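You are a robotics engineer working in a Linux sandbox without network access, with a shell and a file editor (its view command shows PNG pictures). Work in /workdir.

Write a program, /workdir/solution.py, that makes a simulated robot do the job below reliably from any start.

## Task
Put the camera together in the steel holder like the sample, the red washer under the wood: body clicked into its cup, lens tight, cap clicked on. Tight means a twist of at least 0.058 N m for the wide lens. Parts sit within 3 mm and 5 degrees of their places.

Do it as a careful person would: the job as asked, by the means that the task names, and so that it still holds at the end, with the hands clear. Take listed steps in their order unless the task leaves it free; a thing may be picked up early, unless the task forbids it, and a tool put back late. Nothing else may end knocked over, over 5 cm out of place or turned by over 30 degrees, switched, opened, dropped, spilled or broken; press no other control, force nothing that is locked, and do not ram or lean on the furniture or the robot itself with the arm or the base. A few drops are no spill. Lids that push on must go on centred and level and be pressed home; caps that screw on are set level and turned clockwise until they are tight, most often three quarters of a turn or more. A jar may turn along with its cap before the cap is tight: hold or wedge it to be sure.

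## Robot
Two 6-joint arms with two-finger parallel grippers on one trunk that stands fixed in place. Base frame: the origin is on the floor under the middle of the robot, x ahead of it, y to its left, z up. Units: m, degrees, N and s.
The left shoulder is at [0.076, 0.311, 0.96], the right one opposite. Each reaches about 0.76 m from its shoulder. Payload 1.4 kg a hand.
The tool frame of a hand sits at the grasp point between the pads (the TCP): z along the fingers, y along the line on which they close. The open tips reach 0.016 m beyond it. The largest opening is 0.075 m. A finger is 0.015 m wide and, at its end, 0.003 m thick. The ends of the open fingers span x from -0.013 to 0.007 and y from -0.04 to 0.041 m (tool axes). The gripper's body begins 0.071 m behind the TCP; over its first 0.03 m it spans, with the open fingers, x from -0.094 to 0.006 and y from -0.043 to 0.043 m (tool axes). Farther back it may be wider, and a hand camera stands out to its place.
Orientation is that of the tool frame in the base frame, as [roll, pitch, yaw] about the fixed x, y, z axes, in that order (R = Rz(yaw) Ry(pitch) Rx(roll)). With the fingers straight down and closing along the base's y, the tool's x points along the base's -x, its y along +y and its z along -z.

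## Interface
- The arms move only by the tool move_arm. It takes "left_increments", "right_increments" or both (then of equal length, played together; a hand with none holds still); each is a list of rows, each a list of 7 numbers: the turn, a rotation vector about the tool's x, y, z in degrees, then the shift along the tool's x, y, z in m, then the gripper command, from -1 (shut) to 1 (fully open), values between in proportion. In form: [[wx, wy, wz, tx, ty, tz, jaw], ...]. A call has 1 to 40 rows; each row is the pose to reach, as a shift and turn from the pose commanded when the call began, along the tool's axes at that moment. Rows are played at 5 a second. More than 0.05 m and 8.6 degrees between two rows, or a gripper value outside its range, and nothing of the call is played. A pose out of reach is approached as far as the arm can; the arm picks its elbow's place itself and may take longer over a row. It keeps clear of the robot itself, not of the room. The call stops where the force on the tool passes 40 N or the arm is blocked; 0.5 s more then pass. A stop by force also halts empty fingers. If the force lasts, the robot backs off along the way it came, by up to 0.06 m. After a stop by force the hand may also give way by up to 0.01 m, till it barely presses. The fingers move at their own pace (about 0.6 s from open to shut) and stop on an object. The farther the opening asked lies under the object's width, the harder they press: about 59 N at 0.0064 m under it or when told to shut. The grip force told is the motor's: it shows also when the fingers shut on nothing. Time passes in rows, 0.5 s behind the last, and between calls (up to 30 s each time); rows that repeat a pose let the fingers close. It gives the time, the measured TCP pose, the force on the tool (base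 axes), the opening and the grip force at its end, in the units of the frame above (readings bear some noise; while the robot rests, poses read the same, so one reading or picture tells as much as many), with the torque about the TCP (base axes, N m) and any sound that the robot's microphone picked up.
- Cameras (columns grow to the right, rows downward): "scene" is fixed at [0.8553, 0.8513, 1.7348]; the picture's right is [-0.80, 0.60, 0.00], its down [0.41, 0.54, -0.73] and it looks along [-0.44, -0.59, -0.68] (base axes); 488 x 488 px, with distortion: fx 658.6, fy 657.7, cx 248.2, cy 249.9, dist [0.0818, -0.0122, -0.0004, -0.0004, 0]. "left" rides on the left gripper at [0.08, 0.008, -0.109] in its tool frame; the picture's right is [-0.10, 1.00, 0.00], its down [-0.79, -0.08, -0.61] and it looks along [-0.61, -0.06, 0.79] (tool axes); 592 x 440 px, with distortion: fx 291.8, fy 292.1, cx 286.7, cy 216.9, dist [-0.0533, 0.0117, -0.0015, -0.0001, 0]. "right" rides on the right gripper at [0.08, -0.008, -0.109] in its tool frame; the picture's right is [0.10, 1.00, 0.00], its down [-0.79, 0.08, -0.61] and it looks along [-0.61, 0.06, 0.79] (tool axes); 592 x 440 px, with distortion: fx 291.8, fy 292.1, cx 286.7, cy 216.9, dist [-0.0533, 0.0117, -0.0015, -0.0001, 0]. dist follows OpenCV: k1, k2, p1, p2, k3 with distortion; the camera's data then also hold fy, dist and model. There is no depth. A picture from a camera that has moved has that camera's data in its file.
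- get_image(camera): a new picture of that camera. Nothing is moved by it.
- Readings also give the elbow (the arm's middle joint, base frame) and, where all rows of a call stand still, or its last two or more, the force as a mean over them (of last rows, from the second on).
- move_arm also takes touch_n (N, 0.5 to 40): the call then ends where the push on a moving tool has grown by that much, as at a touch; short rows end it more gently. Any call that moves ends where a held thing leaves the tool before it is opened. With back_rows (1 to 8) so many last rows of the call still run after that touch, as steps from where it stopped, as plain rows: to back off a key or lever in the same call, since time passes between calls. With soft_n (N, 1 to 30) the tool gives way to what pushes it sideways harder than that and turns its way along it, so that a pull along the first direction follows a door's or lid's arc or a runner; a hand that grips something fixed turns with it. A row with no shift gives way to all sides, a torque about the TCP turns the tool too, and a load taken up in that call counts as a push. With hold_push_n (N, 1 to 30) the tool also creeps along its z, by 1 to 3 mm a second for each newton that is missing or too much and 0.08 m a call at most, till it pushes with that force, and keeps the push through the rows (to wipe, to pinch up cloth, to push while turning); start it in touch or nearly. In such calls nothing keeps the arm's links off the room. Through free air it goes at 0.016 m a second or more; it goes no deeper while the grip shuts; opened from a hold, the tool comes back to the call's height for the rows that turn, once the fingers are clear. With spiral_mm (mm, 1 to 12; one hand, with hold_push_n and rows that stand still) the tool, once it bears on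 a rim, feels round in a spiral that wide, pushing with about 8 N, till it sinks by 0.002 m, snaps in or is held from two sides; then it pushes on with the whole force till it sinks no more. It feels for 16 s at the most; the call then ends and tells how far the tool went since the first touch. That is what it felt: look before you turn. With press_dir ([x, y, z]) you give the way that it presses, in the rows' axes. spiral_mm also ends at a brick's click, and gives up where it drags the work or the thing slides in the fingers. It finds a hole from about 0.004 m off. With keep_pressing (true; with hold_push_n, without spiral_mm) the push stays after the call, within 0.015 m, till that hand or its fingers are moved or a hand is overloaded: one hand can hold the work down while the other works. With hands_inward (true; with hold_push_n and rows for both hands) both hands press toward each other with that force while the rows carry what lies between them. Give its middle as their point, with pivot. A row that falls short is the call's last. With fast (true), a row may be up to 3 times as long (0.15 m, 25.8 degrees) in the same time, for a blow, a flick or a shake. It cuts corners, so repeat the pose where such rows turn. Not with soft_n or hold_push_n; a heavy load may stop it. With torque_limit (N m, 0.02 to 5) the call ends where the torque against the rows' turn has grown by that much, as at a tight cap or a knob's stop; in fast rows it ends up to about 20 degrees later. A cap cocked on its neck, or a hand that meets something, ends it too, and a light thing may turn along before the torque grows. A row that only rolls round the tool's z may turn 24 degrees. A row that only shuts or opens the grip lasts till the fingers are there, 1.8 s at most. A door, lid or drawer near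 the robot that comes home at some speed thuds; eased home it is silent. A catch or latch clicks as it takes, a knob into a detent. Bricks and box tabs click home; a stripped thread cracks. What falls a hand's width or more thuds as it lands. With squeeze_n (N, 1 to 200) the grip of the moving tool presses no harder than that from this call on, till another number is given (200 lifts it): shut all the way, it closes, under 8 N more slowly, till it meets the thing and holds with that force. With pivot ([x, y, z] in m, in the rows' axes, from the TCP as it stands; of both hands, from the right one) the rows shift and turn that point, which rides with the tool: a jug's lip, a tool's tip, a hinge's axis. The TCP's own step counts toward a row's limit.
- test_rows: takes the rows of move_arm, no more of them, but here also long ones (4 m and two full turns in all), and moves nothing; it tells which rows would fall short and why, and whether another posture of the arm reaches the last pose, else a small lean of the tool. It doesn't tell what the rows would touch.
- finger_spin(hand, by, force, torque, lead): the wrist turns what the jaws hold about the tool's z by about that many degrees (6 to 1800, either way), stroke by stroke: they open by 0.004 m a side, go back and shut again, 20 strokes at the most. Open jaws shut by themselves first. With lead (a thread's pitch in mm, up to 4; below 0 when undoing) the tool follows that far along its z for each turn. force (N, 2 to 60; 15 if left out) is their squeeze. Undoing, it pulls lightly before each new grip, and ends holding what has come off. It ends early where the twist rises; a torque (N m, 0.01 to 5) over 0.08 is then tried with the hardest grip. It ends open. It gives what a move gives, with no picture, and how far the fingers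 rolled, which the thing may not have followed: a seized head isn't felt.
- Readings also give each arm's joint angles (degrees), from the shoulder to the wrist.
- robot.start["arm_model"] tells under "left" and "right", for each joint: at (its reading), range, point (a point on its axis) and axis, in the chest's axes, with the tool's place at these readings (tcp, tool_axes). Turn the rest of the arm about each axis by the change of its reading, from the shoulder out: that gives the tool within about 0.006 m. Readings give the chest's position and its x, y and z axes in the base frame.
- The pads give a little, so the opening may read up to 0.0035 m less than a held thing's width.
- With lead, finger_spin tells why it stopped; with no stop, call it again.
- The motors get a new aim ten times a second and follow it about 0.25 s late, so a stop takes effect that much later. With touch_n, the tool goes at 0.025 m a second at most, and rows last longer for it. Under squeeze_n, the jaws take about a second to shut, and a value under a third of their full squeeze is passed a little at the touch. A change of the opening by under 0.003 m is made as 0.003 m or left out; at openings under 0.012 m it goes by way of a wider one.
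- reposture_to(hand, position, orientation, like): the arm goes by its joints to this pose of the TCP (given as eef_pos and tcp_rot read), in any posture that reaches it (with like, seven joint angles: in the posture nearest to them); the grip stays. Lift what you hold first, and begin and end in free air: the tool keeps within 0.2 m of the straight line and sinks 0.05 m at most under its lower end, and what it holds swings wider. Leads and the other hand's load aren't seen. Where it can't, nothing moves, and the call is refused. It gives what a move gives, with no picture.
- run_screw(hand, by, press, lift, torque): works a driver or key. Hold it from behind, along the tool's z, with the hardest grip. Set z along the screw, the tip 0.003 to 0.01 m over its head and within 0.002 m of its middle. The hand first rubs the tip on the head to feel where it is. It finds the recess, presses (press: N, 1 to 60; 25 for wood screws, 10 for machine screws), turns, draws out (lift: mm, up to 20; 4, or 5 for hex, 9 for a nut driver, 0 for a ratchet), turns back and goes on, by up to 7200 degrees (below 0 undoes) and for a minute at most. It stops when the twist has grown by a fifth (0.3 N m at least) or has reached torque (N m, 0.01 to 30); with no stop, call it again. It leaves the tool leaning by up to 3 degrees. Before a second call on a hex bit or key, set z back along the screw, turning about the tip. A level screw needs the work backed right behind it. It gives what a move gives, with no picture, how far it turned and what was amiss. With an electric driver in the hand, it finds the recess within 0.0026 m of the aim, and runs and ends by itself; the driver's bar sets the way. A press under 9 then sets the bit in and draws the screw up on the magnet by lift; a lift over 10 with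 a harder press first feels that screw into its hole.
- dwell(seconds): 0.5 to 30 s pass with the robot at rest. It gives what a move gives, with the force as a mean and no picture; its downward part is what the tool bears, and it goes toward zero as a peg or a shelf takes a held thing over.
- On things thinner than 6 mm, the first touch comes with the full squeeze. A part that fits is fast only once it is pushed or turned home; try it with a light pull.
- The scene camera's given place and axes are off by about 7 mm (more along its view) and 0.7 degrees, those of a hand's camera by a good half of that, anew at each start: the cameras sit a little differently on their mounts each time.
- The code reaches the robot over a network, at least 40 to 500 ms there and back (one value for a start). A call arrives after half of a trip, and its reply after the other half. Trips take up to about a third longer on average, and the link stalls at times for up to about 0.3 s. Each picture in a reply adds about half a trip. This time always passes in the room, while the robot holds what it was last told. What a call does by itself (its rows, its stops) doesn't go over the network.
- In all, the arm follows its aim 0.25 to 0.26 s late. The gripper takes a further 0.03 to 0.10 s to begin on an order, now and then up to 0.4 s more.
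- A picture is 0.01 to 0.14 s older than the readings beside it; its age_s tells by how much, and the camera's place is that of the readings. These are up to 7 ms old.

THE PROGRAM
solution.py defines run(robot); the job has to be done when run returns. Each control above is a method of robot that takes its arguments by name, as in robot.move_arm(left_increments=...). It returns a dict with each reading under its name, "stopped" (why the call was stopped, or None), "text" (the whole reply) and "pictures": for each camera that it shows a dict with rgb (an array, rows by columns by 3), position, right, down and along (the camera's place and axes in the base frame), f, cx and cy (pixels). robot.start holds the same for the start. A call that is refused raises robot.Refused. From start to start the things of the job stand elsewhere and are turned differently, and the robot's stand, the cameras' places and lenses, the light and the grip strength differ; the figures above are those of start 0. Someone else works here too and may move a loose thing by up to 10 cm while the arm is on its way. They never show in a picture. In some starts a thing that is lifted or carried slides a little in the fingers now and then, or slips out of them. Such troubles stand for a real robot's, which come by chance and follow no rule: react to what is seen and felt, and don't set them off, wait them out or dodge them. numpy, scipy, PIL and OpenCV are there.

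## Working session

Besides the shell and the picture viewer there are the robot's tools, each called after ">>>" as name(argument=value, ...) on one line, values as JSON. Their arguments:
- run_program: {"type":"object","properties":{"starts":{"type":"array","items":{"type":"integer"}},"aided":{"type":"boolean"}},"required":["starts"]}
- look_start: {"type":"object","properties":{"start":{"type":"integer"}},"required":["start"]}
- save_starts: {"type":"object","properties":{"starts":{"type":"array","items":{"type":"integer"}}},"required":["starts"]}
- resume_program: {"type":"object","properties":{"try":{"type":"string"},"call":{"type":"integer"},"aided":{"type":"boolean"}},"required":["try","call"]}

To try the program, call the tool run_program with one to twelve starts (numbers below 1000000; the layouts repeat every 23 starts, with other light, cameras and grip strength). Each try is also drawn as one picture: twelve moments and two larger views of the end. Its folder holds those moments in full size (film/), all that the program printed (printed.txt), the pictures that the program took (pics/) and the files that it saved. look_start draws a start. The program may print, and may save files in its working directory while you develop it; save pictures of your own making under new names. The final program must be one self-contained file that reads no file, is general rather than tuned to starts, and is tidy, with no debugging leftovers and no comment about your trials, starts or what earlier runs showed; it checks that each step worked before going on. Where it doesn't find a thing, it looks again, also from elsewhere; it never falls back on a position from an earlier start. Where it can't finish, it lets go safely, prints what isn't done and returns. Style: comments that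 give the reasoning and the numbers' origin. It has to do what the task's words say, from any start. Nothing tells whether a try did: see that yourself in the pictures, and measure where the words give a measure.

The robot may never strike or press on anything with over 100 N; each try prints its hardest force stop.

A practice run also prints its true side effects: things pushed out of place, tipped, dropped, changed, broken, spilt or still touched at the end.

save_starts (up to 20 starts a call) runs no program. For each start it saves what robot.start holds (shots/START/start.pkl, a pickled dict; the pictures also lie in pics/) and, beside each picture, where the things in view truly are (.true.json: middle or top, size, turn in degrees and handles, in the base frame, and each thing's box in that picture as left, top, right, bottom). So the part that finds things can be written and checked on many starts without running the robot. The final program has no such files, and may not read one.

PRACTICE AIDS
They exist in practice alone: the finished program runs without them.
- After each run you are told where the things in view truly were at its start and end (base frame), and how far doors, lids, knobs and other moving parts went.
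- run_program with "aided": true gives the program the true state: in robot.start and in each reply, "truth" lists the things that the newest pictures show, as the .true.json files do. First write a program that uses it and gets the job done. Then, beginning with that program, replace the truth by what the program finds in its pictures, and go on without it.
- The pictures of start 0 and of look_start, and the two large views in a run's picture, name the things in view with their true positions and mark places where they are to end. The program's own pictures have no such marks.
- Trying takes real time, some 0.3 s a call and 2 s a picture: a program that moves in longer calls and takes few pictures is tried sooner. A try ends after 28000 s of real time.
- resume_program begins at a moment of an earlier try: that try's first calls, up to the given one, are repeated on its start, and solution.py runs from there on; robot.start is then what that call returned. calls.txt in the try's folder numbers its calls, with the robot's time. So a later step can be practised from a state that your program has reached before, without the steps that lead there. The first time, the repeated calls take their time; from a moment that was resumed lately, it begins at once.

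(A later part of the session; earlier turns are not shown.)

```bash
cd /workdir; cat src/c_arm.py
```

```text
# ---------------------------------------------------------------- the arms
# Joints here are: base turn, shoulder, elbow, wrist pitch, wrist swing, roll (degrees). Link sizes and ranges
# are those of robot.start["arm_model"]. The elbow's lower limit is raised to where the arm is straight.

SIDES = {"left": 1, "right": -1}
UPPER_ARM, FOREARM, WRIST_LINK = 0.264, np.array([0.245, 0, 0.06]), 0.074
TCP_FROM_WRIST = np.array([0.044, 0, 0.1663])
STRAIGHT_ELBOW = np.arctan2(FOREARM[2], FOREARM[0]) / DEG
JOINT_RANGE = np.array([(-110, 110), (-88, 118), (STRAIGHT_ELBOW, 175), (-88, 88), (-88, 88), (-118, 118)])
DOWN = np.diag([-1.0, 1, -1])
OPEN = 0.075


def spins(axis, degrees):
    """Rotation matrices about one coordinate axis, for any array of angles."""
    angle = np.asarray(degrees, float) * DEG
    out = np.zeros(angle.shape + (3, 3))
    i, j = (axis + 1) % 3, (axis + 2) % 3
    out[..., axis, axis] = 1
    out[..., i, i] = out[..., j, j] = np.cos(angle)
    out[..., j, i], out[..., i, j] = np.sin(angle), -np.sin(angle)
    return out


def leaning(towards, lean):
    """Tool axes with the fingers lifted by lean from straight down towards a heading, closing level."""
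    return spins(2, towards) @ spins(1, -np.asarray(lean)) @ DOWN


def chain(base, joints):
    """The tool's pose, and a point and the direction of each joint's axis, for any array of postures."""
    q1, q2, q3, q4, q5, q6 = np.moveaxis(np.asarray(joints, float), -1, 0)
    plane = spins(2, q1)
    shoulder = base + 0.02 * plane[..., 0]
    elbow = shoulder + UPPER_ARM * (plane @ spins(1, q2))[..., 2]
    wrist = elbow + plane @ spins(1, q2 + q3 - 90) @ FOREARM
    pitched = plane @ spins(1, q2 + q3 + q4 - 180)
    cross = wrist - WRIST_LINK * pitched[..., 2]
    axes = pitched @ spins(0, q5) @ spins(2, q6) @ DOWN
    points = np.stack([shoulder - 0.02 * plane[..., 0], shoulder, elbow, wrist, cross, cross], -2)
    lines = np.stack([plane[..., 2]] + 3 * [plane[..., 1]] + [pitched[..., 0], -axes[..., 2]], -2)
    return pose(cross + axes @ TCP_FROM_WRIST, axes), points, lines


def joint_rates(base, joints):
    """The tool's twist (6 rows) for one degree of each joint (6 columns)."""
    tool, points, lines = chain(base, joints)
    return np.vstack([np.cross(lines, tool[:3, 3] - points).T, lines.T]) * DEG


def solve_joints(base, tools):
    """The elbow-up posture for any array of tool poses; a pose out of reach gives a straight elbow."""
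    cross = tools[..., :3, 3] - tools[..., :3, :3] @ TCP_FROM_WRIST - base
    q1 = np.arctan2(cross[..., 1], cross[..., 0]) / DEG
    wrist = spins(2, -q1) @ tools[..., :3, :3] @ DOWN
    pitch = np.arctan2(wrist[..., 0, 2], wrist[..., 2, 2])
    out = np.hypot(cross[..., 0], cross[..., 1]) - 0.02 + WRIST_LINK * np.sin(pitch)
    up = cross[..., 2] + WRIST_LINK * np.cos(pitch)
    fore = np.linalg.norm(FOREARM)
    bend = np.arccos(np.clip((out ** 2 + up ** 2 - UPPER_ARM ** 2 - fore ** 2) / (2 * UPPER_ARM * fore), -1, 1))
    q2 = (np.arctan2(out, up) - np.arctan2(fore * np.sin(bend), UPPER_ARM + fore * np.cos(bend))) / DEG
    q3 = bend / DEG + STRAIGHT_ELBOW
    return np.stack([q1, q2, q3, pitch / DEG + 180 - q2 - q3, -np.arcsin(np.clip(wrist[..., 1, 2], -1, 1)) / DEG,
                     np.arctan2(wrist[..., 1, 0], wrist[..., 1, 1]) / DEG], -1)


def leeway(joints):
    """Degrees to the nearest joint limit. Near straight, the elbow's degrees buy little reach and count less."""
    room = np.minimum(joints - JOINT_RANGE[:, 0], JOINT_RANGE[:, 1] - joints)
    room[..., 2] = 0.7 * (room[..., 2] - 14)
    return room.min(-1)


def strides(tools):
    """Shift (m) and turn (degrees) from each pose of a row of poses to the next."""
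    turns = Rotation.from_matrix(tools[1:, :3, :3] @ tools[:-1, :3, :3].transpose(0, 2, 1)).magnitude() / DEG
    return np.linalg.norm(np.diff(tools[:, :3, 3], axis=0), axis=1), turns


class Lost(Exception):
    """A step didn't work out; the hand has to get clear and begin it anew."""


class Stuck(Exception):
    """The job can't be carried on."""


class Arm:
    """Drives one arm in joint space. Friction keeps each joint at rest within a band round its command, so the
    command leads by the band's edge in the direction of travel; the edges are learnt from every move."""

    # Command less reading (degrees) at which a joint just moves down (first row) or up (second row).
    BAND = np.array([(-0.3, -1.2, -0.5, -0.45, -0.37, -0.4), (0.3, 0.8, 0.42, 0.35, 0.37, 0.4)])
    # N m per degree, from pressing on the table: 80 N m/rad at the three large joints, 14 at the wrist.
    STIFFNESS = np.array([80, 80, 80, 14, 14, 14]) * DEG
    # The base joint's gear has this much play (degrees) to either side, which its reading doesn't show.
    PLAY = 0.165

    def __init__(self, robot, side):
        self.robot, self.side = robot, side
        self.base = np.array(robot.start["chest position"]) + [0.06, 0.3 * SIDES[side], 0]
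        self.band, self.lag, self.joints = self.BAND.copy(), 0.0, None
        self.opening, self.load, self.reports, self.other = OPEN, 0.0, [], None
        self.take(robot.start)
        self.command, self.adrift = self.read, True

    def take(self, reply):
        side = self.side
        self.read = pose(reply[side + "_eef_pos"],
                         Rotation.from_euler("xyz", reply[side + "_tcp_rot"], degrees=True).as_matrix())
        # Angles are rounded to 0.1 degree and the TCP to 0.1 mm; together they fix the joints to about 0.02 degree.
        turn_, shoulder, _, elbow, pitch, swing, roll = reply[side + "_joint angles"]
        rough = np.array([-SIDES[side] * turn_, shoulder, elbow, pitch, SIDES[side] * (swing - 90), SIDES[side] * roll])
        weights = np.r_[np.full(3, 0.7 / MM), np.full(3, 0.7 / DEG)]
        rates = weights[:, None] * joint_rates(self.base, rough)
        error = weights * twist_between(chain(self.base, rough)[0], self.read)
        before, self.joints = self.joints, rough + np.linalg.solve(rates.T @ rates + np.eye(6), rates.T @ error)
        if before is not None:
            self.lag = np.clip(self.lag + self.joints[0] - before[0], -self.PLAY, self.PLAY)
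        self.width, self.squeeze = reply[side + "_width"], reply[side + "_gripper_force"]
        self.twist = reply[side + "_wrist_torque"][2]

    def take_both(self, reply):
        """Every reply tells of both arms, and a stop of either sets both commands to about the measured poses.
        Rows count from the command, so it has to be known exactly, as it is again only after a jump."""
        self.reports += [line for line in reply["text"].split("\n") if line.startswith("heard") or "out of reach" in line]
        for arm in (self, self.other):
            arm.take(reply)
            if reply["stopped"]:
                arm.command, arm.adrift = arm.read, True

    def send(self, poses, **options):
        """One call through the commanded poses. Gives the reason if it was stopped or fell short."""
        steps = inverse(self.command) @ poses
        jaw = np.full(len(steps), np.clip(2 * self.opening / OPEN - 1, -1, 1))
        rows = np.c_[turn_of(steps[:, :3, :3]) / DEG, steps[:, :3, 3], jaw].round(7)
        try:
            reply = self.robot.move_arm(**{self.side + "_increments": rows.tolist()}, **options)
        except self.robot.Refused as refusal:
            return f"refused: {refusal}"
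        self.take_both(reply)
        stopped = reply["stopped"] or ("out of reach" if "out of reach" in reply["text"] else None)
        self.command, self.adrift = (self.read, True) if stopped else (poses[-1], self.adrift)
        return stopped

    def play(self, postures, **options):
        """Where leads reverse, a step may be too long for one row (0.05 m, 8.6 degrees) and is divided."""
        postures = np.vstack([solve_joints(self.base, self.command), postures])
        shifts, turns = strides(chain(self.base, postures)[0])
        pieces = np.maximum(shifts / 0.047, turns / 8.2).astype(int) + 1
        rows = np.vstack([np.linspace(a, b, n + 1)[1:] for a, b, n in zip(postures, postures[1:], pieces)])
        return self.send(chain(self.base, rows[:40])[0], **options) or (self.play(rows[40:], **options) if len(rows) > 40 else None)

    def jump(self, joints):
        """Goes to a posture by the robot's own means, which also fixes the command in absolute terms. Where
        the robot declines that, the command merely stays a little uncertain."""
        goal = chain(self.base, joints)[0]
        angles = Rotation.from_matrix(goal[:3, :3]).as_euler("xyz", degrees=True)
        try:
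            reply = self.robot.reposture_to(hand=self.side, position=goal[:3, 3].tolist(), orientation=angles.tolist())
        except self.robot.Refused:
            return
        self.take_both(reply)
        if not reply["stopped"]:
            self.command, self.adrift = goal, False

    def follow(self, way, pace, **options):
        """Moves through a list of postures, easing in and out, at most pace m a row (1 degree counts as 5 mm)."""
        way = np.vstack([self.joints, way])
        shifts, turns = strides(chain(self.base, way)[0])
        run = np.r_[0, np.cumsum(np.maximum(shifts, 5 * MM * turns) + 1e-7)]
        # A cosine profile peaks at 1.57 times its mean. Of a call's 40 rows, 30 are left for the way itself.
        count = int(np.ceil(1.57 * run[-1] / pace)) + 2
        marks = np.linspace(0, run[-1], count // 30 + 2)
        for start, end in zip(marks, marks[1:]):
            share = (1 - np.cos(np.linspace(0, np.pi, count // (len(marks) - 1) + 2)[1:])) / 2
            part = np.stack([np.interp(start + (end - start) * share, run, column) for column in way.T], 1)
            stopped = self.lead_through(part, **options)
            if stopped:
                return stopped
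        return None

    def lead_through(self, way, **options):
        steps = np.diff(np.vstack([self.joints, way]), axis=0)
        moving = np.abs(steps).sum(0) > 0.04
        # The first row takes up the slack, so that all joints set off together. Idle joints rest mid-band,
        # and so do all once they have arrived: there they neither creep nor lean on anything.
        steps, way = steps[[0, *range(len(way)), -1, -1, -1]], np.vstack([self.joints, way, way[[-1, -1, -1]]])
        leads = np.where(moving, np.where(steps > 0, self.band[1], self.band[0]), self.band.mean(0))
        leads[-1] = self.band.mean(0)
        stopped = self.play(way + leads + self.bend(self.load * UP), **options)
        self.missed = moving, (steps[-1] > 0).astype(int), way[-1] - self.joints
        return stopped

    def bend(self, force):
        """The lead at which the tool exerts a force (base axes)."""
        return joint_rates(self.base, self.joints)[:3].T @ force / DEG / self.STIFFNESS

    def press(self, force):
        """Presses straight down, briefly: the soft joints need a lead of 8 mm a newton, and a lead of over 0.1 m
        that lasts is taken for a blocked arm."""
        rest = self.joints + self.band.mean(0)
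        return self.play([rest + self.bend(-share * force * UP) for share in np.array([1, 2, 3, 3, 2, 1, 0, 0]) / 3])

    def learn_band(self):
        """After a move through free air, what a joint has missed its goal by is partly chance and partly an
        error in the band's edge. A change of load shifts both edges alike, so the other edge follows a little.
        The elbow and the wrist's pitch scatter most, and so are slowest to be believed."""
        moving, upward, missed = self.missed
        for j in np.flatnonzero(moving):
            error = np.clip(missed[j], -0.4, 0.4) * (0.1 if j in (2, 3) else 0.25)
            self.band[upward[j], j] += error
            self.band[1 - upward[j], j] += error / 3
        self.band += 0.02 * (self.BAND - self.band)

    def set_fingers(self, opening, **options):
        """Opens or shuts, and waits until the fingers are there or press on something."""
        self.opening = opening
        for _ in range(3):
            self.send(np.array([self.command] * 2), **options)
            if abs(self.width - opening) < 2 * MM or (self.squeeze > 2 and opening < self.width):
                break
```

```bash
cd /workdir; cat src/f_plan.py src/g_hand.py
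```

```text
# ---------------------------------------------------------------- where the hand can be

def hand_balls():
    """The hand as balls in tool axes (mm): x, y, z, radius, and the share of the opening by which y grows."""
    balls = []
    for z, thickness, far in [(15.3, 3, -4.5), (10, 3.3, -10), (2.5, 5, -16.5), (-8, 7, -25), (-19, 10, -35),
                              (-30, 14.5, -45), (-42, 19.5, -59), (-53, 26, -78), (-61, 26, -95)]:
        for x in np.linspace(5.8, far, int((6 - far) / 14) + 2):
            balls += [(x, side * y, z, 0, side / 2) for side in (-1, 1) for y in (0, thickness)]
    fingers = len(balls)
    # The gripper's body with its corners, its motor, the wrist, and the camera on its stalk.
    balls += [(x, y, -86, 16, 0) for x in (-79, -56, -33, -10) for y in (-30, -10, 10, 30)]
    balls += [(x, y, -71, 0, 0) for x in (-94, 6) for y in (-45, -15, 15, 45)]
    balls += [(-44, 0, -125, 32, 0), (-44, 0, -166, 42, 0), (20, 0, -127, 12, 0), (50, 0, -118, 12, 0)]
    balls += [(80, y, -109, 20.5, 0) for y in (-8, 8)]
    balls = np.array(balls, float)
    return balls[:, :3] * MM, balls[:, 3] * MM, balls[:, 4], fingers


HAND_POINTS, HAND_RADII, HAND_SPREAD, FINGER_BALLS = hand_balls()
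# Desk things that I don't model stand beyond the board's far edge and ends: the hand keeps 45 mm over the table there.
BEYOND_BOARD = [Solid("table", -8, 37, hx=150, hy=600, at=(290, 0)), Solid("table", -8, 80, hx=100, hy=600, at=(350, 0)),
                Solid("table", -8, 37, hx=300, hy=100, at=(150, 490)), Solid("table", -8, 37, hx=300, hy=100, at=(150, -490))]


def hand_points(tools, openings):
    local = HAND_POINTS + np.multiply.outer(np.broadcast_to(openings, len(tools)), np.outer(HAND_SPREAD, [0, 1, 0]))
    return local @ tools[:, :3, :3].transpose(0, 2, 1) + tools[:, None, :3, 3]


def gaps(scene, points, radii, most=20 * MM):
    """Gap from each ball (points[pose, ball]) to the nearest solid, up to most."""
    flat, radii = points.reshape(-1, 3), np.broadcast_to(radii, points.shape[:2]).ravel()
    out = np.full(len(flat), most)
    for _, solid, frame in scene:
        corners = carry(frame, solid.corners)
        near = np.flatnonzero(flat[:, 2] - radii < corners[:, 2].max() + most)
        reach = (radii[near] + most)[:, None]
        near = near[((flat[near] > corners.min(0) - reach) & (flat[near] < corners.max(0) + reach)).all(1)]
        out[near] = np.minimum(out[near], solid.distance(carry(inverse(frame), flat[near])) - radii[near])
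    return out.reshape(points.shape[:2])


def obstacles(world, without=()):
    board = world.pose("board")
    table = Solid("table", -50, -8, hx=900, hy=900)
    return world.scene(without) + [("table", solid, board @ solid.frame) for solid in BEYOND_BOARD + [table]]


def arm_boxes(world, side):
    """Rough boxes round a hand with its wrist, its camera and its forearm, for the other hand to keep clear of."""
    boxes = [Solid("dark", -230, 16, hx=52, hy=60, at=(-44, 0)), Solid("dark", -135, -85, hx=50, hy=28, at=(50, 0))]
    arm = world.arms[side]
    forearm = pose(chain(arm.base, arm.joints)[1][2], about_z(arm.joints[0]) @ about_y(arm.joints[1:3].sum()))
    return ([(side, solid, world.pose(side) @ solid.frame) for solid in boxes]
            + [(side, Solid("dark", -40, 285, hx=65, hy=40), forearm @ pose([-FOREARM[2] / 2, 0, 0]))])


def arm_gaps(world, side, postures):
    """The least gap between an arm in some postures and the other arm. The robot itself keeps them apart as if
    there were balls of about these radii round the elbow, the wrist's two joints and the TCP. Each time that it
    has had to step in all the same, they are taken for 5 mm larger."""
    def middles(base, joints):
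        tool, points, _ = chain(base, joints)
        return np.concatenate([points[..., 2:5, :], tool[..., None, :3, 3]], -2)

    arm, radii = world.arms[side], (np.array([115, 80, 80, 50]) + 5 * world.told("meet the other arm")) * MM
    apart = middles(arm.base, postures)[:, :, None] - middles(arm.other.base, arm.other.joints)
    return (np.linalg.norm(apart, axis=-1) - radii[:, None] - radii).min((1, 2))


def hand_gaps(scene, tools, openings, most=20 * MM):
    """The least gap round the hand at each pose. Fingertips may come close to what a part lies on."""
    points = hand_points(tools, openings)
    floor = [entry for entry in scene if entry[1].paint in ("white", "table")]
    bonus = np.where(np.arange(len(HAND_RADII)) < FINGER_BALLS, 5 * MM, 0)
    return np.minimum(gaps([entry for entry in scene if entry[1].paint not in ("white", "table")], points, HAND_RADII, most),
                      gaps(floor, points, HAND_RADII - bonus, most)).min(1)


def way_back(tools):
    """The direction in which open fingers leave a part: up and a little back, within the pads' planes."""
    closing = tools[..., :3, 1]
    return unit(UP - closing * closing[..., 2:] - 0.4 * tools[..., :3, 2])


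# ---------------------------------------------------------------- grips
# The middle of the pad's end (tool axes). Whatever the lean, the finger's lowest corner is about 7 mm under it.
PAD_END = np.array([0.5, 0, 10]) * MM
PAD_MIDDLE = np.array([-2, 0, 7]) * MM
ROUND = pose(np.zeros(3), spins(2, np.arange(0, 360, 7.5)))
HALF_TURN = pose(np.zeros(3), spins(2, [0, 180]))
SYMMETRY = {name: HALF_TURN if name in ("body", "wood") else ROUND for name in SEATS}


def list_grips(name):
    """The ways to hold a part: the tool's pose on it, the width between the pads and a cost for a poorer hold."""
    grips = []

    def add(point, axes, width, cost, pad=PAD_END):
        grips.append((pose(np.array(point) * MM - axes @ pad, axes), width * MM, cost))

    if name == "body":
        # Round the barrel, or round the plug to get it away from a neighbour; the thread is too thin to hold it by.
        # Either way the pads keep 2.5 mm from the flange.
        pad = np.array([(x, 0, z) for z in range(-14, 17, 2) for x in np.linspace(7, z * 0.85 - 18.5, 16)]) * MM
        for height, width, cost in [(46, 22, 0), (54, 22, 0.1), (12, 19.8, 1), (8, 19.8, 1.3)]:
            for towards, lean in itertools.product(range(-180, 0, 10), [*range(55, 145, 5), *range(-140, -50, 10)]):
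                points = (pad - PAD_MIDDLE + [0, width / 2 * MM, 0]) @ leaning(towards, lean).T + height * MM * UP
                if SHAPES[name][1].distance(points).min() > 2.5 * MM:
                    add((0, 0, height), leaning(towards, lean), width, cost, PAD_MIDDLE)
    elif name == "wood":
        # Across its width anywhere along it, or across its thickness well beside the hole.
        for angle in range(0, 360, 10):
            for along in (-40, -20, 0, 20, 40):
                add((0, along, 20), leaning(-90, angle), 50, (along / 50) ** 2, PAD_MIDDLE)
            for along, flip in itertools.product((-38, 38), (-90, 90)):
                add((0, along, 17.5), spins(2, angle) @ spins(0, flip), 35, 0.5, PAD_MIDDLE)
    else:
        # Rings are best taken with the fingertips 3 mm past them, which a ring lying flat doesn't allow.
        heights = {"cup": [(27, 0), (32, 0.3), (12, 1.5)], "washer": [(4, 0), (7.3, 1)], "plate": [(4.5, 0), (7.3, 1)],
                   "lens": [(9, 0)], "cap": [(9, 0)]}[name]
        for (height, cost), lean in itertools.product(heights, range(-180, 180, 5) if name == "cup" else range(-30, 65, 5)):
            add((0, 0, height), leaning(0, lean), 2 * SHAPES[name][0].r / MM, cost)
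    tools, widths, costs = map(np.array, zip(*grips))
    own = [(name, solid, solid.frame) for solid in SHAPES[name]]
    free = gaps(own, hand_points(tools, widths)[:, FINGER_BALLS:], HAND_RADII[FINGER_BALLS:]).min(1) > 12 * MM
    return SimpleNamespace(tools=tools[free], widths=widths[free], costs=costs[free])


GRIPS = {name: list_grips(name) for name in SEATS}
# How much wider than the part the fingers stand when they come and when they leave.
COMING, LEAVING = 14 * MM, 7 * MM
# The narrow places on a part's way down, as the height of its origin and the play it has there (mm): the uprights'
# tops, the pocket's rim, the cup's mouth, the thread's end, the barrel's shoulder, the pins' tips, the lens's top.
GATES = {"cup": [(53, 0.85), (24.3, 0.6)], "body": [(53, 6), (47.5, 1), (29.7, 0.85)], "washer": [(104, 3.5), (87.5, 0.7)],
         "wood": [(104, 4), (87.5, 1.2), (74, 1.4)], "plate": [(104, 0.8)], "lens": [(104, 0.7)], "cap": [(113, 0.8)]}
TOPS = {name: gates[0][0] for name, gates in GATES.items()}
# How far above its seat a part is let go (mm). Fingers can't follow the plate down to the wood.
RELEASES = {"cup": 5, "body": 0, "washer": 9, "wood": 1, "plate": 6, "lens": 3, "cap": 4}


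def some(grips, chosen):
    return SimpleNamespace(tools=grips.tools[chosen], widths=grips.widths[chosen], costs=grips.costs[chosen])


def grip_costs(world, side, name, where, grips, rise, spare, scene=None):
    """For some grips, the cost of having the hand on a part that lies at where, with the tool's pose for each.
    The arm must also reach the pose raised by rise and the pose drawn back. Without a scene only reach counts."""
    tools = where @ SYMMETRY[name][:, None] @ grips.tools
    widths = np.broadcast_to(grips.widths, tools.shape[:2])
    # The fingers point no higher than level, the hand is over the table top, and the camera is ahead of
    # the robot's own bench, which ends at x = 0.17.
    lowest = (tools[..., 2, :3] @ HAND_POINTS[FINGER_BALLS:].T - HAND_RADII[FINGER_BALLS:]).min(-1) + tools[..., 2, 3]
    fine = (tools[..., 2, 2] < 0.15) & (lowest > TABLE_HEIGHT) & (tools[..., 0, :3] @ HAND_POINTS[-1] + tools[..., 0, 3] > 0.22)
    back = way_back(tools)
    room = leeway(world.postures(side, np.stack([shifted(tools[fine], by) for by in (0, 0.04 * back[fine], rise * UP)]))).min(0)
    cost = np.full(fine.shape, np.inf)
    cost[fine] = np.where(room > 2, (8 / np.maximum(room, 2)) ** 2, np.inf)
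    fine = np.isfinite(cost)
    if scene is not None and fine.any():
        tried = [(tools[fine], widths[fine])] + [(shifted(tools[fine], far * back[fine]), widths[fine] + spare)
                                                 for far in (0, 0.012, 0.025, 0.04)]
        gap = np.min([hand_gaps(scene, *each) for each in tried], 0)
        cost[fine] += np.where(gap > 1 * MM, (4 * MM / np.maximum(gap, 1 * MM)) ** 2, np.inf)
        # The camera should have the part in view as the hand comes in.
        eyes = (tools[fine] @ world.state[side + " camera"])[:, :3, 3] + 0.015 * back[fine]
        cost[fine] += 3 * (gaps(scene, np.linspace(eyes, tools[fine][:, :3, 3], 11, axis=1)[:, 1:8], 0).min(1) < 0)
    # What has gone wrong from one direction is tried from another, at least 20 degrees away.
    cost += 2 * np.any([(np.linalg.norm(tools[..., :3, 3] - mishap[:3, 3], axis=-1) < 0.07)
                        & ((tools[..., :3, :3] * mishap[:3, :3]).sum((-1, -2)) > 1 + 2 * np.cos(20 * DEG))
                        for mishap in world.mishaps], axis=0)
    best, columns = cost.argmin(0), np.arange(len(grips.widths))
    return cost[best, columns], tools[best, columns]


def free_places(world, name, scene):
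    """Poses on the board where a part could be put down, at least 15 mm from all else and from the board's edge."""
    board, hull = world.pose("board"), HULLS[name]
    rests = resting_poses(name)
    spots = [(x, y, 0) for x in np.arange(-0.09, 0.1, 0.03) for y in np.arange(-0.26, 0.27, 0.04)]
    places = np.array([shifted(where, spot) for where, _ in rests for spot in spots])
    costs = np.repeat([cost for _, cost in rests], len(spots))
    points = hull @ places[:, :3, :3].transpose(0, 2, 1) + places[:, None, :3, 3]
    others = [entry for entry in scene if entry[1].paint not in ("white", "table")]
    gap = gaps(others, carry(board, points), 0, 40 * MM).min(1)
    free = (np.abs(points[..., :2]) < [0.115, 0.29]).all((1, 2)) & (gap > 15 * MM)
    return board @ places[free], costs[free] + (15 * MM / gap[free]) ** 2


def plan_move(world, name, held_by=None, width=0, reluctance=0):
    """How to take a part, unless a hand holds it already, and where to bring it: into the holder if one grip
    serves at both ends, else to a place on the board from where a second grip, of either hand, does.
    reluctance is added to the cost of going straight to the holder. None if there is no way."""
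    scene, here = obstacles(world, [name]), world.pose(name)
    goal = shifted(world.pose("holder") @ seat(name), RELEASES[name] * MM * UP)
    rise = (TOPS[name] + 8 - SEATS[name] - RELEASES[name]) * MM
    if held_by:
        grips = SimpleNamespace(tools=inverse(world.state[name])[None], widths=np.array([width]), costs=np.zeros(1))
        takes = {held_by: (np.zeros(1), world.pose(held_by)[None])}
    else:
        grips = GRIPS[name]
        takes = {side: grip_costs(world, side, name, here, grips, 0.025, COMING, scene) for side in SIDES}

    def move(side, chosen, costs, tools, final):
        costs = costs + takes[side][0][chosen] + grips.costs[chosen]
        k = chosen[costs.argmin()]
        return SimpleNamespace(cost=costs.min(), side=side, grip=grips.tools[k], width=grips.widths[k], final=final,
                               take=takes[side][1][k], put=tools[costs.argmin()])

    def fitting(side, among):
        # Reach and room count double in the holder, where the fine work is done. The straighter the elbow,
        # the more the hand's height scatters: by 1 mm at 60 degrees of bend, by 2 to 3 mm at 35.
        costs, tools = grip_costs(world, side, name, goal, among, rise, LEAVING, scene)
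        return 2 * costs + (35 / (world.postures(side, tools)[:, 2] - STRAIGHT_ELBOW + 3)) ** 2, tools

    def cheapest(costs):
        return np.argsort(costs)[:min(40, np.isfinite(costs).sum())]

    best = min((move(side, np.arange(len(grips.costs)), *fitting(side, grips), True) for side in takes), key=lambda m: m.cost)
    best.cost += reluctance
    # Putting down and taking up again is a risk of its own.
    detour = 15 if held_by else 6
    if best.cost < detour + 2.5:
        return best
    first, second = {side: cheapest(takes[side][0] + grips.costs) for side in takes}, {}
    for side in SIDES:
        costs = fitting(side, GRIPS[name])[0] + GRIPS[name].costs
        second[side] = some(GRIPS[name], cheapest(costs)), costs[cheapest(costs)]

    def by_way_of(place, cost, among):
        onward = [(grip_costs(world, side, name, place, later, 0.025, COMING, among)[0] + costs).min()
                  for side, (later, costs) in second.items() if len(costs)]
        # A part in the hand has to be put down somewhere, even if no way on is known from there.
        cost += detour + min(onward + [100 if held_by else np.inf]) + 3 * np.linalg.norm(place[:2, 3] - here[:2, 3])
        moves = []
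        for side, chosen in first.items():
            if len(chosen) and np.isfinite(cost):
                costs, tools = grip_costs(world, side, name, place, some(grips, chosen), 0.025, LEAVING, among)
                moves.append(move(side, chosen, cost + costs, tools, False))
        return min(moves, key=lambda m: m.cost, default=SimpleNamespace(cost=np.inf))

    places, costs = free_places(world, name, scene)
    bounds = np.array([by_way_of(place, cost, None).cost for place, cost in zip(places, costs)])
    for tried, i in enumerate(np.argsort(bounds)[:300]):
        if bounds[i] >= best.cost or (tried > 40 and not best.final):
            break
        best = min(best, by_way_of(places[i], costs[i], scene), key=lambda m: m.cost)
    return best if np.isfinite(best.cost) else None


def view_pose(world, side, target, distance, slope, aside=0, crowded=False):
    """A reachable, free pose from which the camera sees target beside the fingers, about slope degrees from
    straight above and aside degrees round from the arm's own direction. With crowded, the other arm stays
    where it is meanwhile. None if there is no such pose."""
    mount = world.state[side + " camera"]
    ray = mount[:3, :3] @ unit([0, -0.33, 1])
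    towards, lean, stretch = (a.ravel() for a in np.meshgrid(np.arange(-70, 71, 10), np.arange(-10, 61, 5), [1, 1.15, 1.3, 1.5]))
    axes = leaning(heading(target - world.arms[side].base) + towards, lean)
    tools = pose(target - axes @ mount[:3, 3] - (axes @ ray) * (stretch * distance)[:, None], axes)
    postures = world.postures(side, tools)
    room, gap = leeway(postures), hand_gaps(obstacles(world), tools, OPEN, 30 * MM)
    if crowded:
        gap = np.min([gap, hand_gaps(arm_boxes(world, world.arms[side].other.side), tools, OPEN, 50 * MM) - 20 * MM,
                      arm_gaps(world, side, postures) + 12 * MM], 0)
    cost = (((lean + 19 - slope) / 15) ** 2 + ((towards - aside) / 25) ** 2 + 6 * (stretch - 1)
            + (8 / np.maximum(room, 1)) ** 2 + (15 * MM / np.maximum(gap, 1 * MM)) ** 2)
    cost[(room < 3) | (gap < 12 * MM) | ((tools @ mount)[:, 0, 3] < 0.2)] = np.inf
    return tools[cost.argmin()] if np.isfinite(cost.min()) else None


def plan_strokes(world, name):
    """The holder is too far away for a hand to point straight down on it, so the lens is turned by swinging the
    leaning hand round it. Gives the side and the tool's poses in the holder for the widest clockwise swing."""
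    holder, scene = world.pose("holder"), obstacles(world, [name, "lens", "plate"])
    best = SimpleNamespace(worth=-np.inf)
    for side, lean in itertools.product(SIDES, range(20, 75, 5)):
        axes = leaning(np.arange(120, -121, -5), lean)
        tools = pose(carry(seat("lens"), [0, 0, 9 * MM]) - axes @ PAD_END, axes)
        fine = leeway(world.postures(side, holder @ tools)) > 5
        if fine.any():
            fine[fine] = hand_gaps(scene, holder @ tools[fine], 0.04) > 4 * MM
            run = max(np.split(np.arange(len(fine)), np.flatnonzero(~fine)), key=len)[1:]
            # Beyond 90 degrees a wider swing only brings the wrist nearer to its limits.
            run = run[max(len(run) - 19, 0) // 2:][:19]
            worth = len(run) - 0.1 * lean
            if len(run) > 3 and worth > best.worth:
                best = SimpleNamespace(worth=worth, side=side, tools=tools[run])
    if np.isinf(best.worth):
        raise Stuck(f"neither hand can work on the {name} where the holder stands")
    return best


# ---------------------------------------------------------------- moving a hand among the things

class Hand:
    """An arm that moves by true poses, looks with its camera and knows what it holds."""

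    # Metres a row (five rows a second): through free air, near things, and where parts meet.
    BRISK, SLOW, CREEP = 30 * MM, 10 * MM, 3 * MM
    # Scatter of a small correction, by joint (degrees).
    SCATTER = np.array([0.1, 0.12, 0.12, 0.15, 0.18, 0.12])

    def __init__(self, world, side):
        self.world, self.side, self.arm = world, side, world.arms[side]
        self.rest = np.array([35.0 * SIDES[side], 5, 98, 77, 0, 0])
        self.held, self.held_width, self.parked = None, 0, False

    def pose(self):
        return self.world.pose(self.side)

    def move(self, way, pace, free=True, **options):
        """Follows postures. When the base joint reverses, its motor has to cross the play first."""
        way = np.array(way, float).reshape(-1, 6)
        swing = way[-1, 0] - self.arm.joints[0]
        if abs(swing) > 0.04:
            way[:, 0] += self.world.state[self.side][13] * (np.sign(swing) * self.arm.PLAY - self.arm.lag)
        self.parked = False
        stopped = self.arm.follow(way, pace, **options)
        if stopped:
            raise Lost(stopped)
        if free:
            self.arm.learn_band()

    def line(self, goal, pace, **options):
        start = self.pose()
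        twist = twist_between(start, goal)
        tools = np.array([twisted(start, share * twist) for share in np.linspace(0, 1, 9)[1:]])
        self.move(self.world.postures(self.side, tools), pace, **options)

    def shift(self, by, pace, **options):
        self.line(shifted(self.pose(), by), pace, **options)

    def travel(self, goal):
        """Goes to a posture on the lowest arc that keeps 15 mm from everything, less only near its two ends.
        Lifting by the shoulder alone is always in reach, and a part that slips out doesn't fall far. Where every
        arc is too close, as under the wood's overhang, the hand also leaves or comes 5 cm along its fingers."""
        world, arm, share = self.world, self.arm, np.linspace(0, 1, 50)
        if arm.adrift:
            arm.jump(arm.joints + arm.band.mean(0))
        scene, best = obstacles(world, [self.held]) + arm_boxes(world, arm.other.side), None

        def drawn_back(joints):
            tool = chain(arm.base, joints)[0]
            way = solve_joints(arm.base, shifted(tool, -np.outer(np.linspace(0, 0.05, 8), tool[:3, 2])))
            return [joints[None]] + [way] * bool(leeway(way[-1]) > 0)

        for out, back, lift in itertools.product(drawn_back(arm.joints), drawn_back(goal), (0, 2, 4, 6, 9, 12, 16, 21, 27)):
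            across = np.clip((share - 0.1) / 0.8, 0, 1) if lift else share
            way = out[-1] + np.outer(across, back[-1] - out[-1])
            way[:, 1] -= lift * np.sin(np.clip(np.minimum(share, 1 - share) / 0.25, 0, 1) * np.pi / 2)
            way = np.vstack([out[:-1], way, back[-2::-1]])
            tools = np.array([world.tool(self.side, joints) for joints in way])
            # Empty fingers change their opening on the way.
            gap = np.min([hand_gaps(scene, tools, width) for width in {arm.width, arm.width if self.held else arm.opening}], 0)
            if self.held:
                hull = carry(world.state[self.held], HULLS[self.held])
                gap = np.minimum(gap, gaps(scene, hull @ tools[:, :3, :3].transpose(0, 2, 1) + tools[:, None, :3, 3], 0).min(1))
            from_ends = [gap[end] + 0.25 * np.linalg.norm(tools[:, :3, 3] - tools[end, :3, 3], axis=1) for end in (0, -1)]
            lack = (np.minimum(np.minimum(*from_ends), 15 * MM) - gap).max()
            if best is None or lack < best[0] - 0.5 * MM:
                best = lack, way
                trace("candidate", len(out), len(back), lift, lack / MM, gap[0] / MM, gap[-1] / MM, gap.min() / MM)
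            if lack < 1 * MM:
                break
        trace("travel")
        self.move(best[1][1:], self.BRISK)

    def go(self, tool):
        self.travel(self.world.postures(self.side, tool))

    def park(self):
        if not self.parked:
            self.travel(self.rest)
            self.parked = True

    def arc(self, point):
        """How a point that rides with the tool moves for one degree of the shoulder."""
        return about_point(joint_rates(self.arm.base, self.arm.joints), point - self.arm.read[:3, 3])[:3, 1]

    def dip(self, point, depth):
        """Lowers a point by the shoulder alone: one joint's scatter lies along its arc and so can't spoil the aim."""
        self.move(self.arm.joints - np.eye(6)[1] * depth / self.arc(point)[2], self.CREEP, free=False)

    def rub(self, depth, radius):
        """Spirals out to a radius and back, led down by depth: a part that rests on a rim sinks where it fits."""
        angles = np.linspace(0, 4 * np.pi, 33)
        radii = radius * np.minimum(np.minimum(angles, angles[::-1]) / np.pi, 1)
        way = self.world.postures(self.side, shifted(self.pose(), np.c_[radii * np.cos(angles), radii * np.sin(angles), -depth + 0 * angles]))
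        way[:, 0] += np.sign(np.gradient(way[:, 0])) * self.arm.PLAY - self.arm.lag
        self.move(way, self.CREEP / 2, free=False)

    def settle(self, goal, point, tolerance, tries=6, along=UP):
        """Corrects the pose until a point that rides with the tool is within tolerance of where goal puts it.
        The distance along the way it is to go next, and angles (1 degree as 0.25 mm), count less, and not at all
        within the arm's own scatter. Every joint that stirs adds scatter, so few are used."""
        weights = np.diag(np.r_[1, 1, 0.25, np.full(3, 0.25 * MM / DEG)])
        weights[:2, 2] = -along[:2] / along[2]
        allowed = 0.25 * MM * np.array([0, 0, 1.3, 0.7, 0.7, 0.7])
        for _ in range(tries):
            lever = point - goal[:3, 3]
            error = weights @ about_point(twist_between(self.pose(), goal)[:, None], lever)[:, 0]
            if np.linalg.norm(np.maximum(np.abs(error) - allowed, 0)) < tolerance:
                return
            rates = weights @ about_point(joint_rates(self.arm.base, self.arm.joints), lever)
            scatter = (self.SCATTER * np.linalg.norm(rates, axis=0)) ** 2
            choices = []
            for used in list(itertools.product((0, 1), repeat=6))[1:]:
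                step = np.linalg.solve((rates * used).T @ (rates * used) + (0.1 * MM) ** 2 * np.eye(6), (rates * used).T @ error)
                choices.append((np.sum((error - rates @ step) ** 2) + 0.3 * scatter @ used, step))
            self.move(self.arm.joints + min(choices, key=lambda c: c[0])[1], self.CREEP)

    def fingers(self, opening, **options):
        self.arm.set_fingers(min(opening, OPEN), **options)

    def holds(self):
        """Whether the fingers still press on the part they took."""
        return self.held is not None and abs(self.arm.width - self.held_width) < 4 * MM and self.arm.squeeze > 2

    def backed(self, tool):
        """A pose drawn back by 40 mm, or by more until shut fingers would be 8 mm from everything."""
        tools = shifted(tool, np.outer([0.04, 0.055, 0.07, 0.085, 0.1], way_back(tool)))
        in_reach = leeway(self.world.postures(self.side, tools)) > -3
        return tools[np.argmax(np.where(in_reach, hand_gaps(obstacles(self.world), tools, 0, 8 * MM), -np.inf))]

    def draw_back(self):
        self.line(self.backed(self.pose()), self.SLOW, free=False)

    def look(self):
        """A picture, with the camera's pose corrected by the things whose places are well known."""
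        world = self.world
        picture = world.picture(self.side)
        if not self.held and self.arm.width > 0.036:
            world.fit(picture, [self.side], 0.45)
        take_bearings(world, picture)
        world.hide_grippers(picture)
        return picture
```

```bash
cd /workdir; cat src/h_job.py | head -260
```

```text
# ---------------------------------------------------------------- the job

# Squeeze (N) on each part, and its weight (N), which the soft arm has to be led against.
SQUEEZES = {"cup": 25, "body": 50, "washer": 18, "wood": 50, "plate": 20, "lens": 20, "cap": 12}
WEIGHTS = {"cup": 0.2, "body": 0.4, "washer": 0, "wood": 1.0, "plate": 0.2, "lens": 0.15, "cap": 0}
# How far over its seat (mm) a part rests until it is clicked or screwed down.
PROUD = {"body": 1.5, "lens": 2.8, "cap": 1}
# Places on the board (m) to look at. The first four cover the board and the table just before it.
VIEWS = [(-0.08, 0.22), (-0.07, 0.02), (-0.07, -0.02), (-0.08, -0.2), (-0.12, 0.33), (0.06, 0.3), (-0.14, 0.1), (0.07, 0.1),
         (-0.14, -0.1), (-0.12, -0.32), (0.07, -0.07), (0.04, -0.33)]
# How a held part may have slid between the pads since the last picture (mm, degrees): as a rule, and at worst.
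SEATED = spread_of([0.3, 0.3, 0.4], [0.1, 0.1, 1])
CREPT, SLID = spread_of([0.7, 0.05, 0.7], [0.2, 1.5, 0.2]), spread_of([6, 0.3, 6], [2, 15, 2])


class Job:
    def __init__(self, robot):
        left, right = Arm(robot, "left"), Arm(robot, "right")
        left.other, right.other = right, left
        self.world = World(robot, {"left": left, "right": right})
        self.hands = {side: Hand(self.world, side) for side in SIDES}
        self.hand, self.done = self.hands["left"], []
        # How far the lens has been turned on its thread (degrees).
        self.turned = 0
        # Whether the part wouldn't go in as it is held now. Its roll between the pads shows in no picture.
        self.bad_grip = False

    def use(self, side):
        """The hand that works next; the other one waits out at its side. A watching hand came last and leaves first."""
        self.other().park()
        self.hand = self.hands[side]
        self.other().park()
        return self.hand

    def other(self):
        return self.hands[self.hand.arm.other.side]

    def loose(self):
        return [name for name in SEATS if name not in self.world.built() and name != self.hand.held]

    def has_snapped(self, name):
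        return name in ("body", "cap") and self.world.told("snap") > 0

    # ------------------------------------------------------------ looking

    def survey(self):
        world = self.world
        for hand in self.hands.values():
            hand.arm.jump(hand.rest)
            hand.parked = not hand.arm.adrift
        if not any(find_board(world, world.picture(camera)) for camera in ("scene", "scene", "left", "right")):
            raise Stuck("the kit board is nowhere to be seen")
        for x, y in VIEWS[:4]:
            self.view(carry(world.pose("board"), [x, y, 0]), 0.28, 30)
        for name in SEATS:
            self.comb(name, 0.26, 30)

    def view(self, target, distance, slope, aside=0, least=1.15):
        """Looks at a place, by the hand on that half of the board if it can, and updates all loose parts in sight."""
        across = carry(inverse(self.world.pose("board")), target)[1]
        for side in sorted(SIDES, key=lambda side: -SIDES[side] * across):
            tool = view_pose(self.world, side, target, distance, slope, aside)
            if tool is not None:
                hand = self.use(side)
                hand.arm.opening = OPEN
                hand.go(tool)
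                review(self.world, hand.look(), self.loose(), least)
                return

    def comb(self, name, *manner):
        """Looks at one place after the other until a part is found, always nearest to where it seems to be."""
        world, seen = self.world, []
        places = [carry(world.pose("board"), [x, y, 0]) for x, y in VIEWS]
        while places and name not in world.state:
            lead = world.leads.get(name, places[0])
            places.sort(key=lambda place: np.linalg.norm(place - lead))
            is_new = name in world.leads and all(np.linalg.norm(lead - place) > 30 * MM for place in seen)
            seen.append(lead if is_new else places.pop(0))
            self.view(seen[-1], *manner)

    def locate(self, name):
        """Combs the board, then again from other angles and with less asked of the match, and looks on the stack."""
        for manner in [(0.26, 30), (0.2, 40, 30, 1.0), (0.3, 20, -30, 1.0)]:
            self.comb(name, *manner)
        if name not in self.world.state:
            self.view(carry(self.world.pose("holder"), seat(name)[:3, 3]), 0.2, 45)
            self.inspect(name)
        if name not in self.world.state:
            raise Stuck(f"the {name} is nowhere to be seen")

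    def sight_held(self):
        """Measures how the part sits in the fingers, with the other hand's camera too if that is watching.
        A slide that one camera can't see the other can, so each gets to have the first word on it."""
        world, name = self.world, self.hand.held
        if not self.hand.holds():
            raise Lost(f"the {name} has slipped out")
        pictures = [hand.look() for hand in (self.hand, self.other()) if not hand.parked]
        # Between the uprights the cup is too much in their shade for the other hand, but they guide it anyway.
        guided = name == "cup" and self.over_holder(name) and self.height_of(name) < TOPS[name] - 8
        pictures = pictures[:1] if guided else pictures
        state, cov, accounts = world.state, world.cov, []
        for slide, order, handicap in [(CREPT, 1, 0), (SLID, 1, 0.1), (SLID, -1, 0.1)][:len(pictures) + 1]:
            world.state, world.cov = state, cov.copy()
            world.doubt(name, slide)
            for height in (0, TOPS[name] - self.height_of(name)) * bool(guided):
                world.confine(name, "holder", height * MM * UP, 0, GATES[name][0][1] * MM)
            worth, best = -handicap * len(pictures), 0
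            for picture in pictures[::order]:
                fit = judged(world, picture, name, 4)
                worth += fit.worth
                if fit.score > 0.3:
                    world.adopt(fit)
                    best = max(best, fit.score)
            accounts.append(SimpleNamespace(worth=worth, score=best, state=world.state, cov=world.cov))
        best = max(accounts, key=lambda account: account.worth)
        world.adopt(best)
        trace("held", name, *accounts)
        if not best.score:
            raise Lost(f"the {name} can't be made out between the fingers")
        if name == "cup":
            orient_cup(world, pictures[0])

    def watch(self):
        """The hand that holds a part sees it from one side only, so the other hand comes to look from across:
        at flat parts from higher up, for edge-on they show too little."""
        world, other = self.world, self.other()
        target = carry(world.pose("holder"), 85 * MM * UP)
        sight = heading(target - world.pose(self.hand.side + " camera")[:3, 3])
        aside = wrapped(sight + 90 - heading(target - other.arm.base), 180)
        slope = 72 if self.hand.held in ("cup", "body") else 58
        tool = view_pose(world, other.side, target, 0.22, slope, aside, crowded=True)
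        trace("watch", sight, None if tool is None else heading(tool[:3, 2]))
        if tool is not None:
            other.arm.opening = OPEN
            with contextlib.suppress(Lost):
                other.go(tool)

    def inspect(self, name, fast=False):
        """After letting go over the holder: is the part down on its seat, perched above it, or gone?
        One that has been heard or felt to come fast is on its seat, and the picture only tells where exactly."""
        world, bearer = self.world, BEARERS[name]
        world.forget(name)
        picture = self.hand.look()
        home, proud = inverse(seat(bearer)) @ seat(name), PROUD.get(name, 0) * MM
        if fast:
            world.put(name, bearer, home, SEATED + spread_of([0, 0, 0.6], 0), local=True)
            world.fit(picture, [name])
            trace("inspect", name, "fast")
            return
        starts = [(shifted(home, above * UP), spread_of([0.7, 0.7, 1], [1, 1, 3]), 0.1) for above in {0, proud}]
        starts += [(shifted(home, proud * UP + above * MM * UP), spread_of([3, 3, 4], [8, 8, 6]), 0)
                   for above in np.arange(4, TOPS[name] - SEATS[name] + 5, 6)]
        best = best_of(world, picture, name, bearer, starts, whole=False)
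        if best.worth < 0.6:
            trace("inspect", name, best)
            world.leads[name], world.fallen = world.pose("holder")[:3, 3], name
            return
        off = twist_between(home, best.where)
        if np.linalg.norm(off[:3] - np.clip(off[2], 0, proud) * UP) < 2.2 * MM and np.linalg.norm(off[3:5]) < 4 * DEG:
            # A seated part is upright, and the body fills its cup.
            off[3:5], off[:2] = 0, off[:2] * (name != "body")
            world.put(name, bearer, twisted(home, off), SEATED, local=True)
            if proud:
                world.doubt(name, spread_of([0, 0, 2], 0))
                world.fit(picture, [name])
        else:
            world.put(name, "board", world.pose(bearer) @ best.where, spread_of(1.5, 3))
        trace("inspect", name, best, off)

    # ------------------------------------------------------------ taking and putting

    def grip_on(self, name, move):
        """The planned grip on the part as it is now known to lie, turned as little as its symmetry allows."""
        turns = pose(np.zeros(3), spins(2, np.arange(0, 360, 1 if SYMMETRY[name] is ROUND else 180)))
        tools = self.world.pose(name) @ turns @ move.grip
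        return tools[np.argmax((tools[:, :3, :3] * move.take[:3, :3]).sum((1, 2)))]

    def take(self, name, move):
        """Comes in on the part in three steps with a look at each, and stops short if it no longer lies as planned."""
        world, hand = self.world, self.use(move.side)
        hand.arm.opening = min(move.width + COMING, OPEN)
        hand.go(hand.backed(move.take))
        for back in (0.018, 0, None):
            picture = hand.look()
            if back:
                review(world, picture, [other for other in self.loose() if other != name])
            worth = refresh(world, picture, name)
            trace("take", name, worth)
            if worth < 0.75:
                world.lose(name)
                raise Lost(f"the {name} isn't where it was")
            grip = self.grip_on(name, move)
            off = twist_between(move.take, grip)
            if np.linalg.norm(off[:3]) > 7 * MM or np.linalg.norm(off[3:]) > 7 * DEG:
                raise Lost(f"the {name} lies otherwise than was thought")
            if back is not None:
                hand.line(shifted(grip, back * way_back(grip)), 0.6 * hand.SLOW)
        if np.linalg.norm(twist_between(hand.pose(), grip)[:3]) > 12 * MM:
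            raise Lost(f"something keeps the hand from the {name}")
        hand.settle(grip, carry(grip, PAD_END), 1.2 * MM, 3)
        lay = inverse(hand.pose()) @ grip @ inverse(move.grip)
        hand.fingers(0, squeeze_n=SQUEEZES[name])
        # The pads give, so the width reads up to 3.5 mm short.
        if not -4 * MM < hand.arm.width - move.width < 1.5 * MM:
            raise Lost(f"the fingers didn't close on the {name}")
        # The pads centre the part and square it up; along them it stays as it lay.
        planned, centre = inverse(move.grip), carry(move.grip, PAD_END)
        held = shifted(planned, (carry(lay, centre) - carry(planned, centre)) * [1, 0, 1])
        world.put(name, hand.side, held, spread_of([1.5, 0.3, 1.5], [0.7, 2.5, 0.7]), local=True)
        hand.held, hand.held_width, hand.arm.load = name, hand.arm.width, WEIGHTS[name]
        self.bad_grip = False
        hand.shift(0.025 * UP, 0.6 * hand.SLOW, free=False)
        self.sight_held()

    def let_go(self):
        hand = self.hand
        hand.fingers(hand.arm.width + LEAVING + 1 * MM)
        hand.held, hand.arm.load = None, 0
        hand.draw_back()

    def still_fits(self, name, move):
        """Raises if the part has slid so far in the fingers, or the holder on the board, that the move has to be
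        planned anew. A small slide is enough where the hand has little room at the move's end."""
        world, held = self.world, self.world.state[name]
        end = move.put @ inverse(move.grip)
        if move.final and np.linalg.norm((end - world.pose("holder"))[:2, 3]) > 12 * MM:
            raise Lost("the holder has been moved")
        room = hand_gaps(obstacles(world, [name]), (end @ inverse(held))[None], self.hand.arm.width)[0]
        if (np.linalg.norm(carry(held @ move.grip, PAD_END) - PAD_END) > 5 * MM or angle_between(held[:3, 2], move.grip[2, :3]) > 6
                or room < -0.5 * MM):
            raise Lost(f"the {name} has slid in the fingers")

    def put_down(self, name, move):
        world, hand = self.world, self.hand
        rest = move.put @ inverse(move.grip)
        self.other().park()
        hand.go(shifted(move.put, 0.025 * UP))
        self.sight_held()
        self.still_fits(name, move)
        hand.line(shifted(rest, 5 * MM * UP) @ inverse(world.state[name]), 0.6 * hand.SLOW)
        self.sight_held()
        hand.line(shifted(rest, -1 * MM * UP) @ inverse(world.state[name]), hand.CREEP, free=False)
        self.let_go()
        world.put(name, "board", rest, spread_of([3, 3, 0.5], [1, 1, 5]))
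        review(world, hand.look(), [name])

    def over_seat(self, name, height):
        """The tool's pose that puts the held part upright on its bearer's axis, its origin at height (mm)."""
        world, bearer = self.world, BEARERS[name]
        holder = world.pose("holder")
        part, stack = inverse(holder) @ world.pose(name), inverse(holder) @ world.pose(bearer)
        yaw = heading((turn(np.cross(part[:3, 2], UP)) @ part[:3, :3])[:, 0])
        if SYMMETRY[name] is HALF_TURN:
            yaw -= wrapped(yaw - heading(seat(name)[:3, 0]), 180)
        centre = stack[:3, 3] + stack[:3, 2] * (height * MM - stack[2, 3])
        return holder @ pose(centre, about_z(yaw)) @ inverse(world.state[name])

    def height_of(self, name):
```

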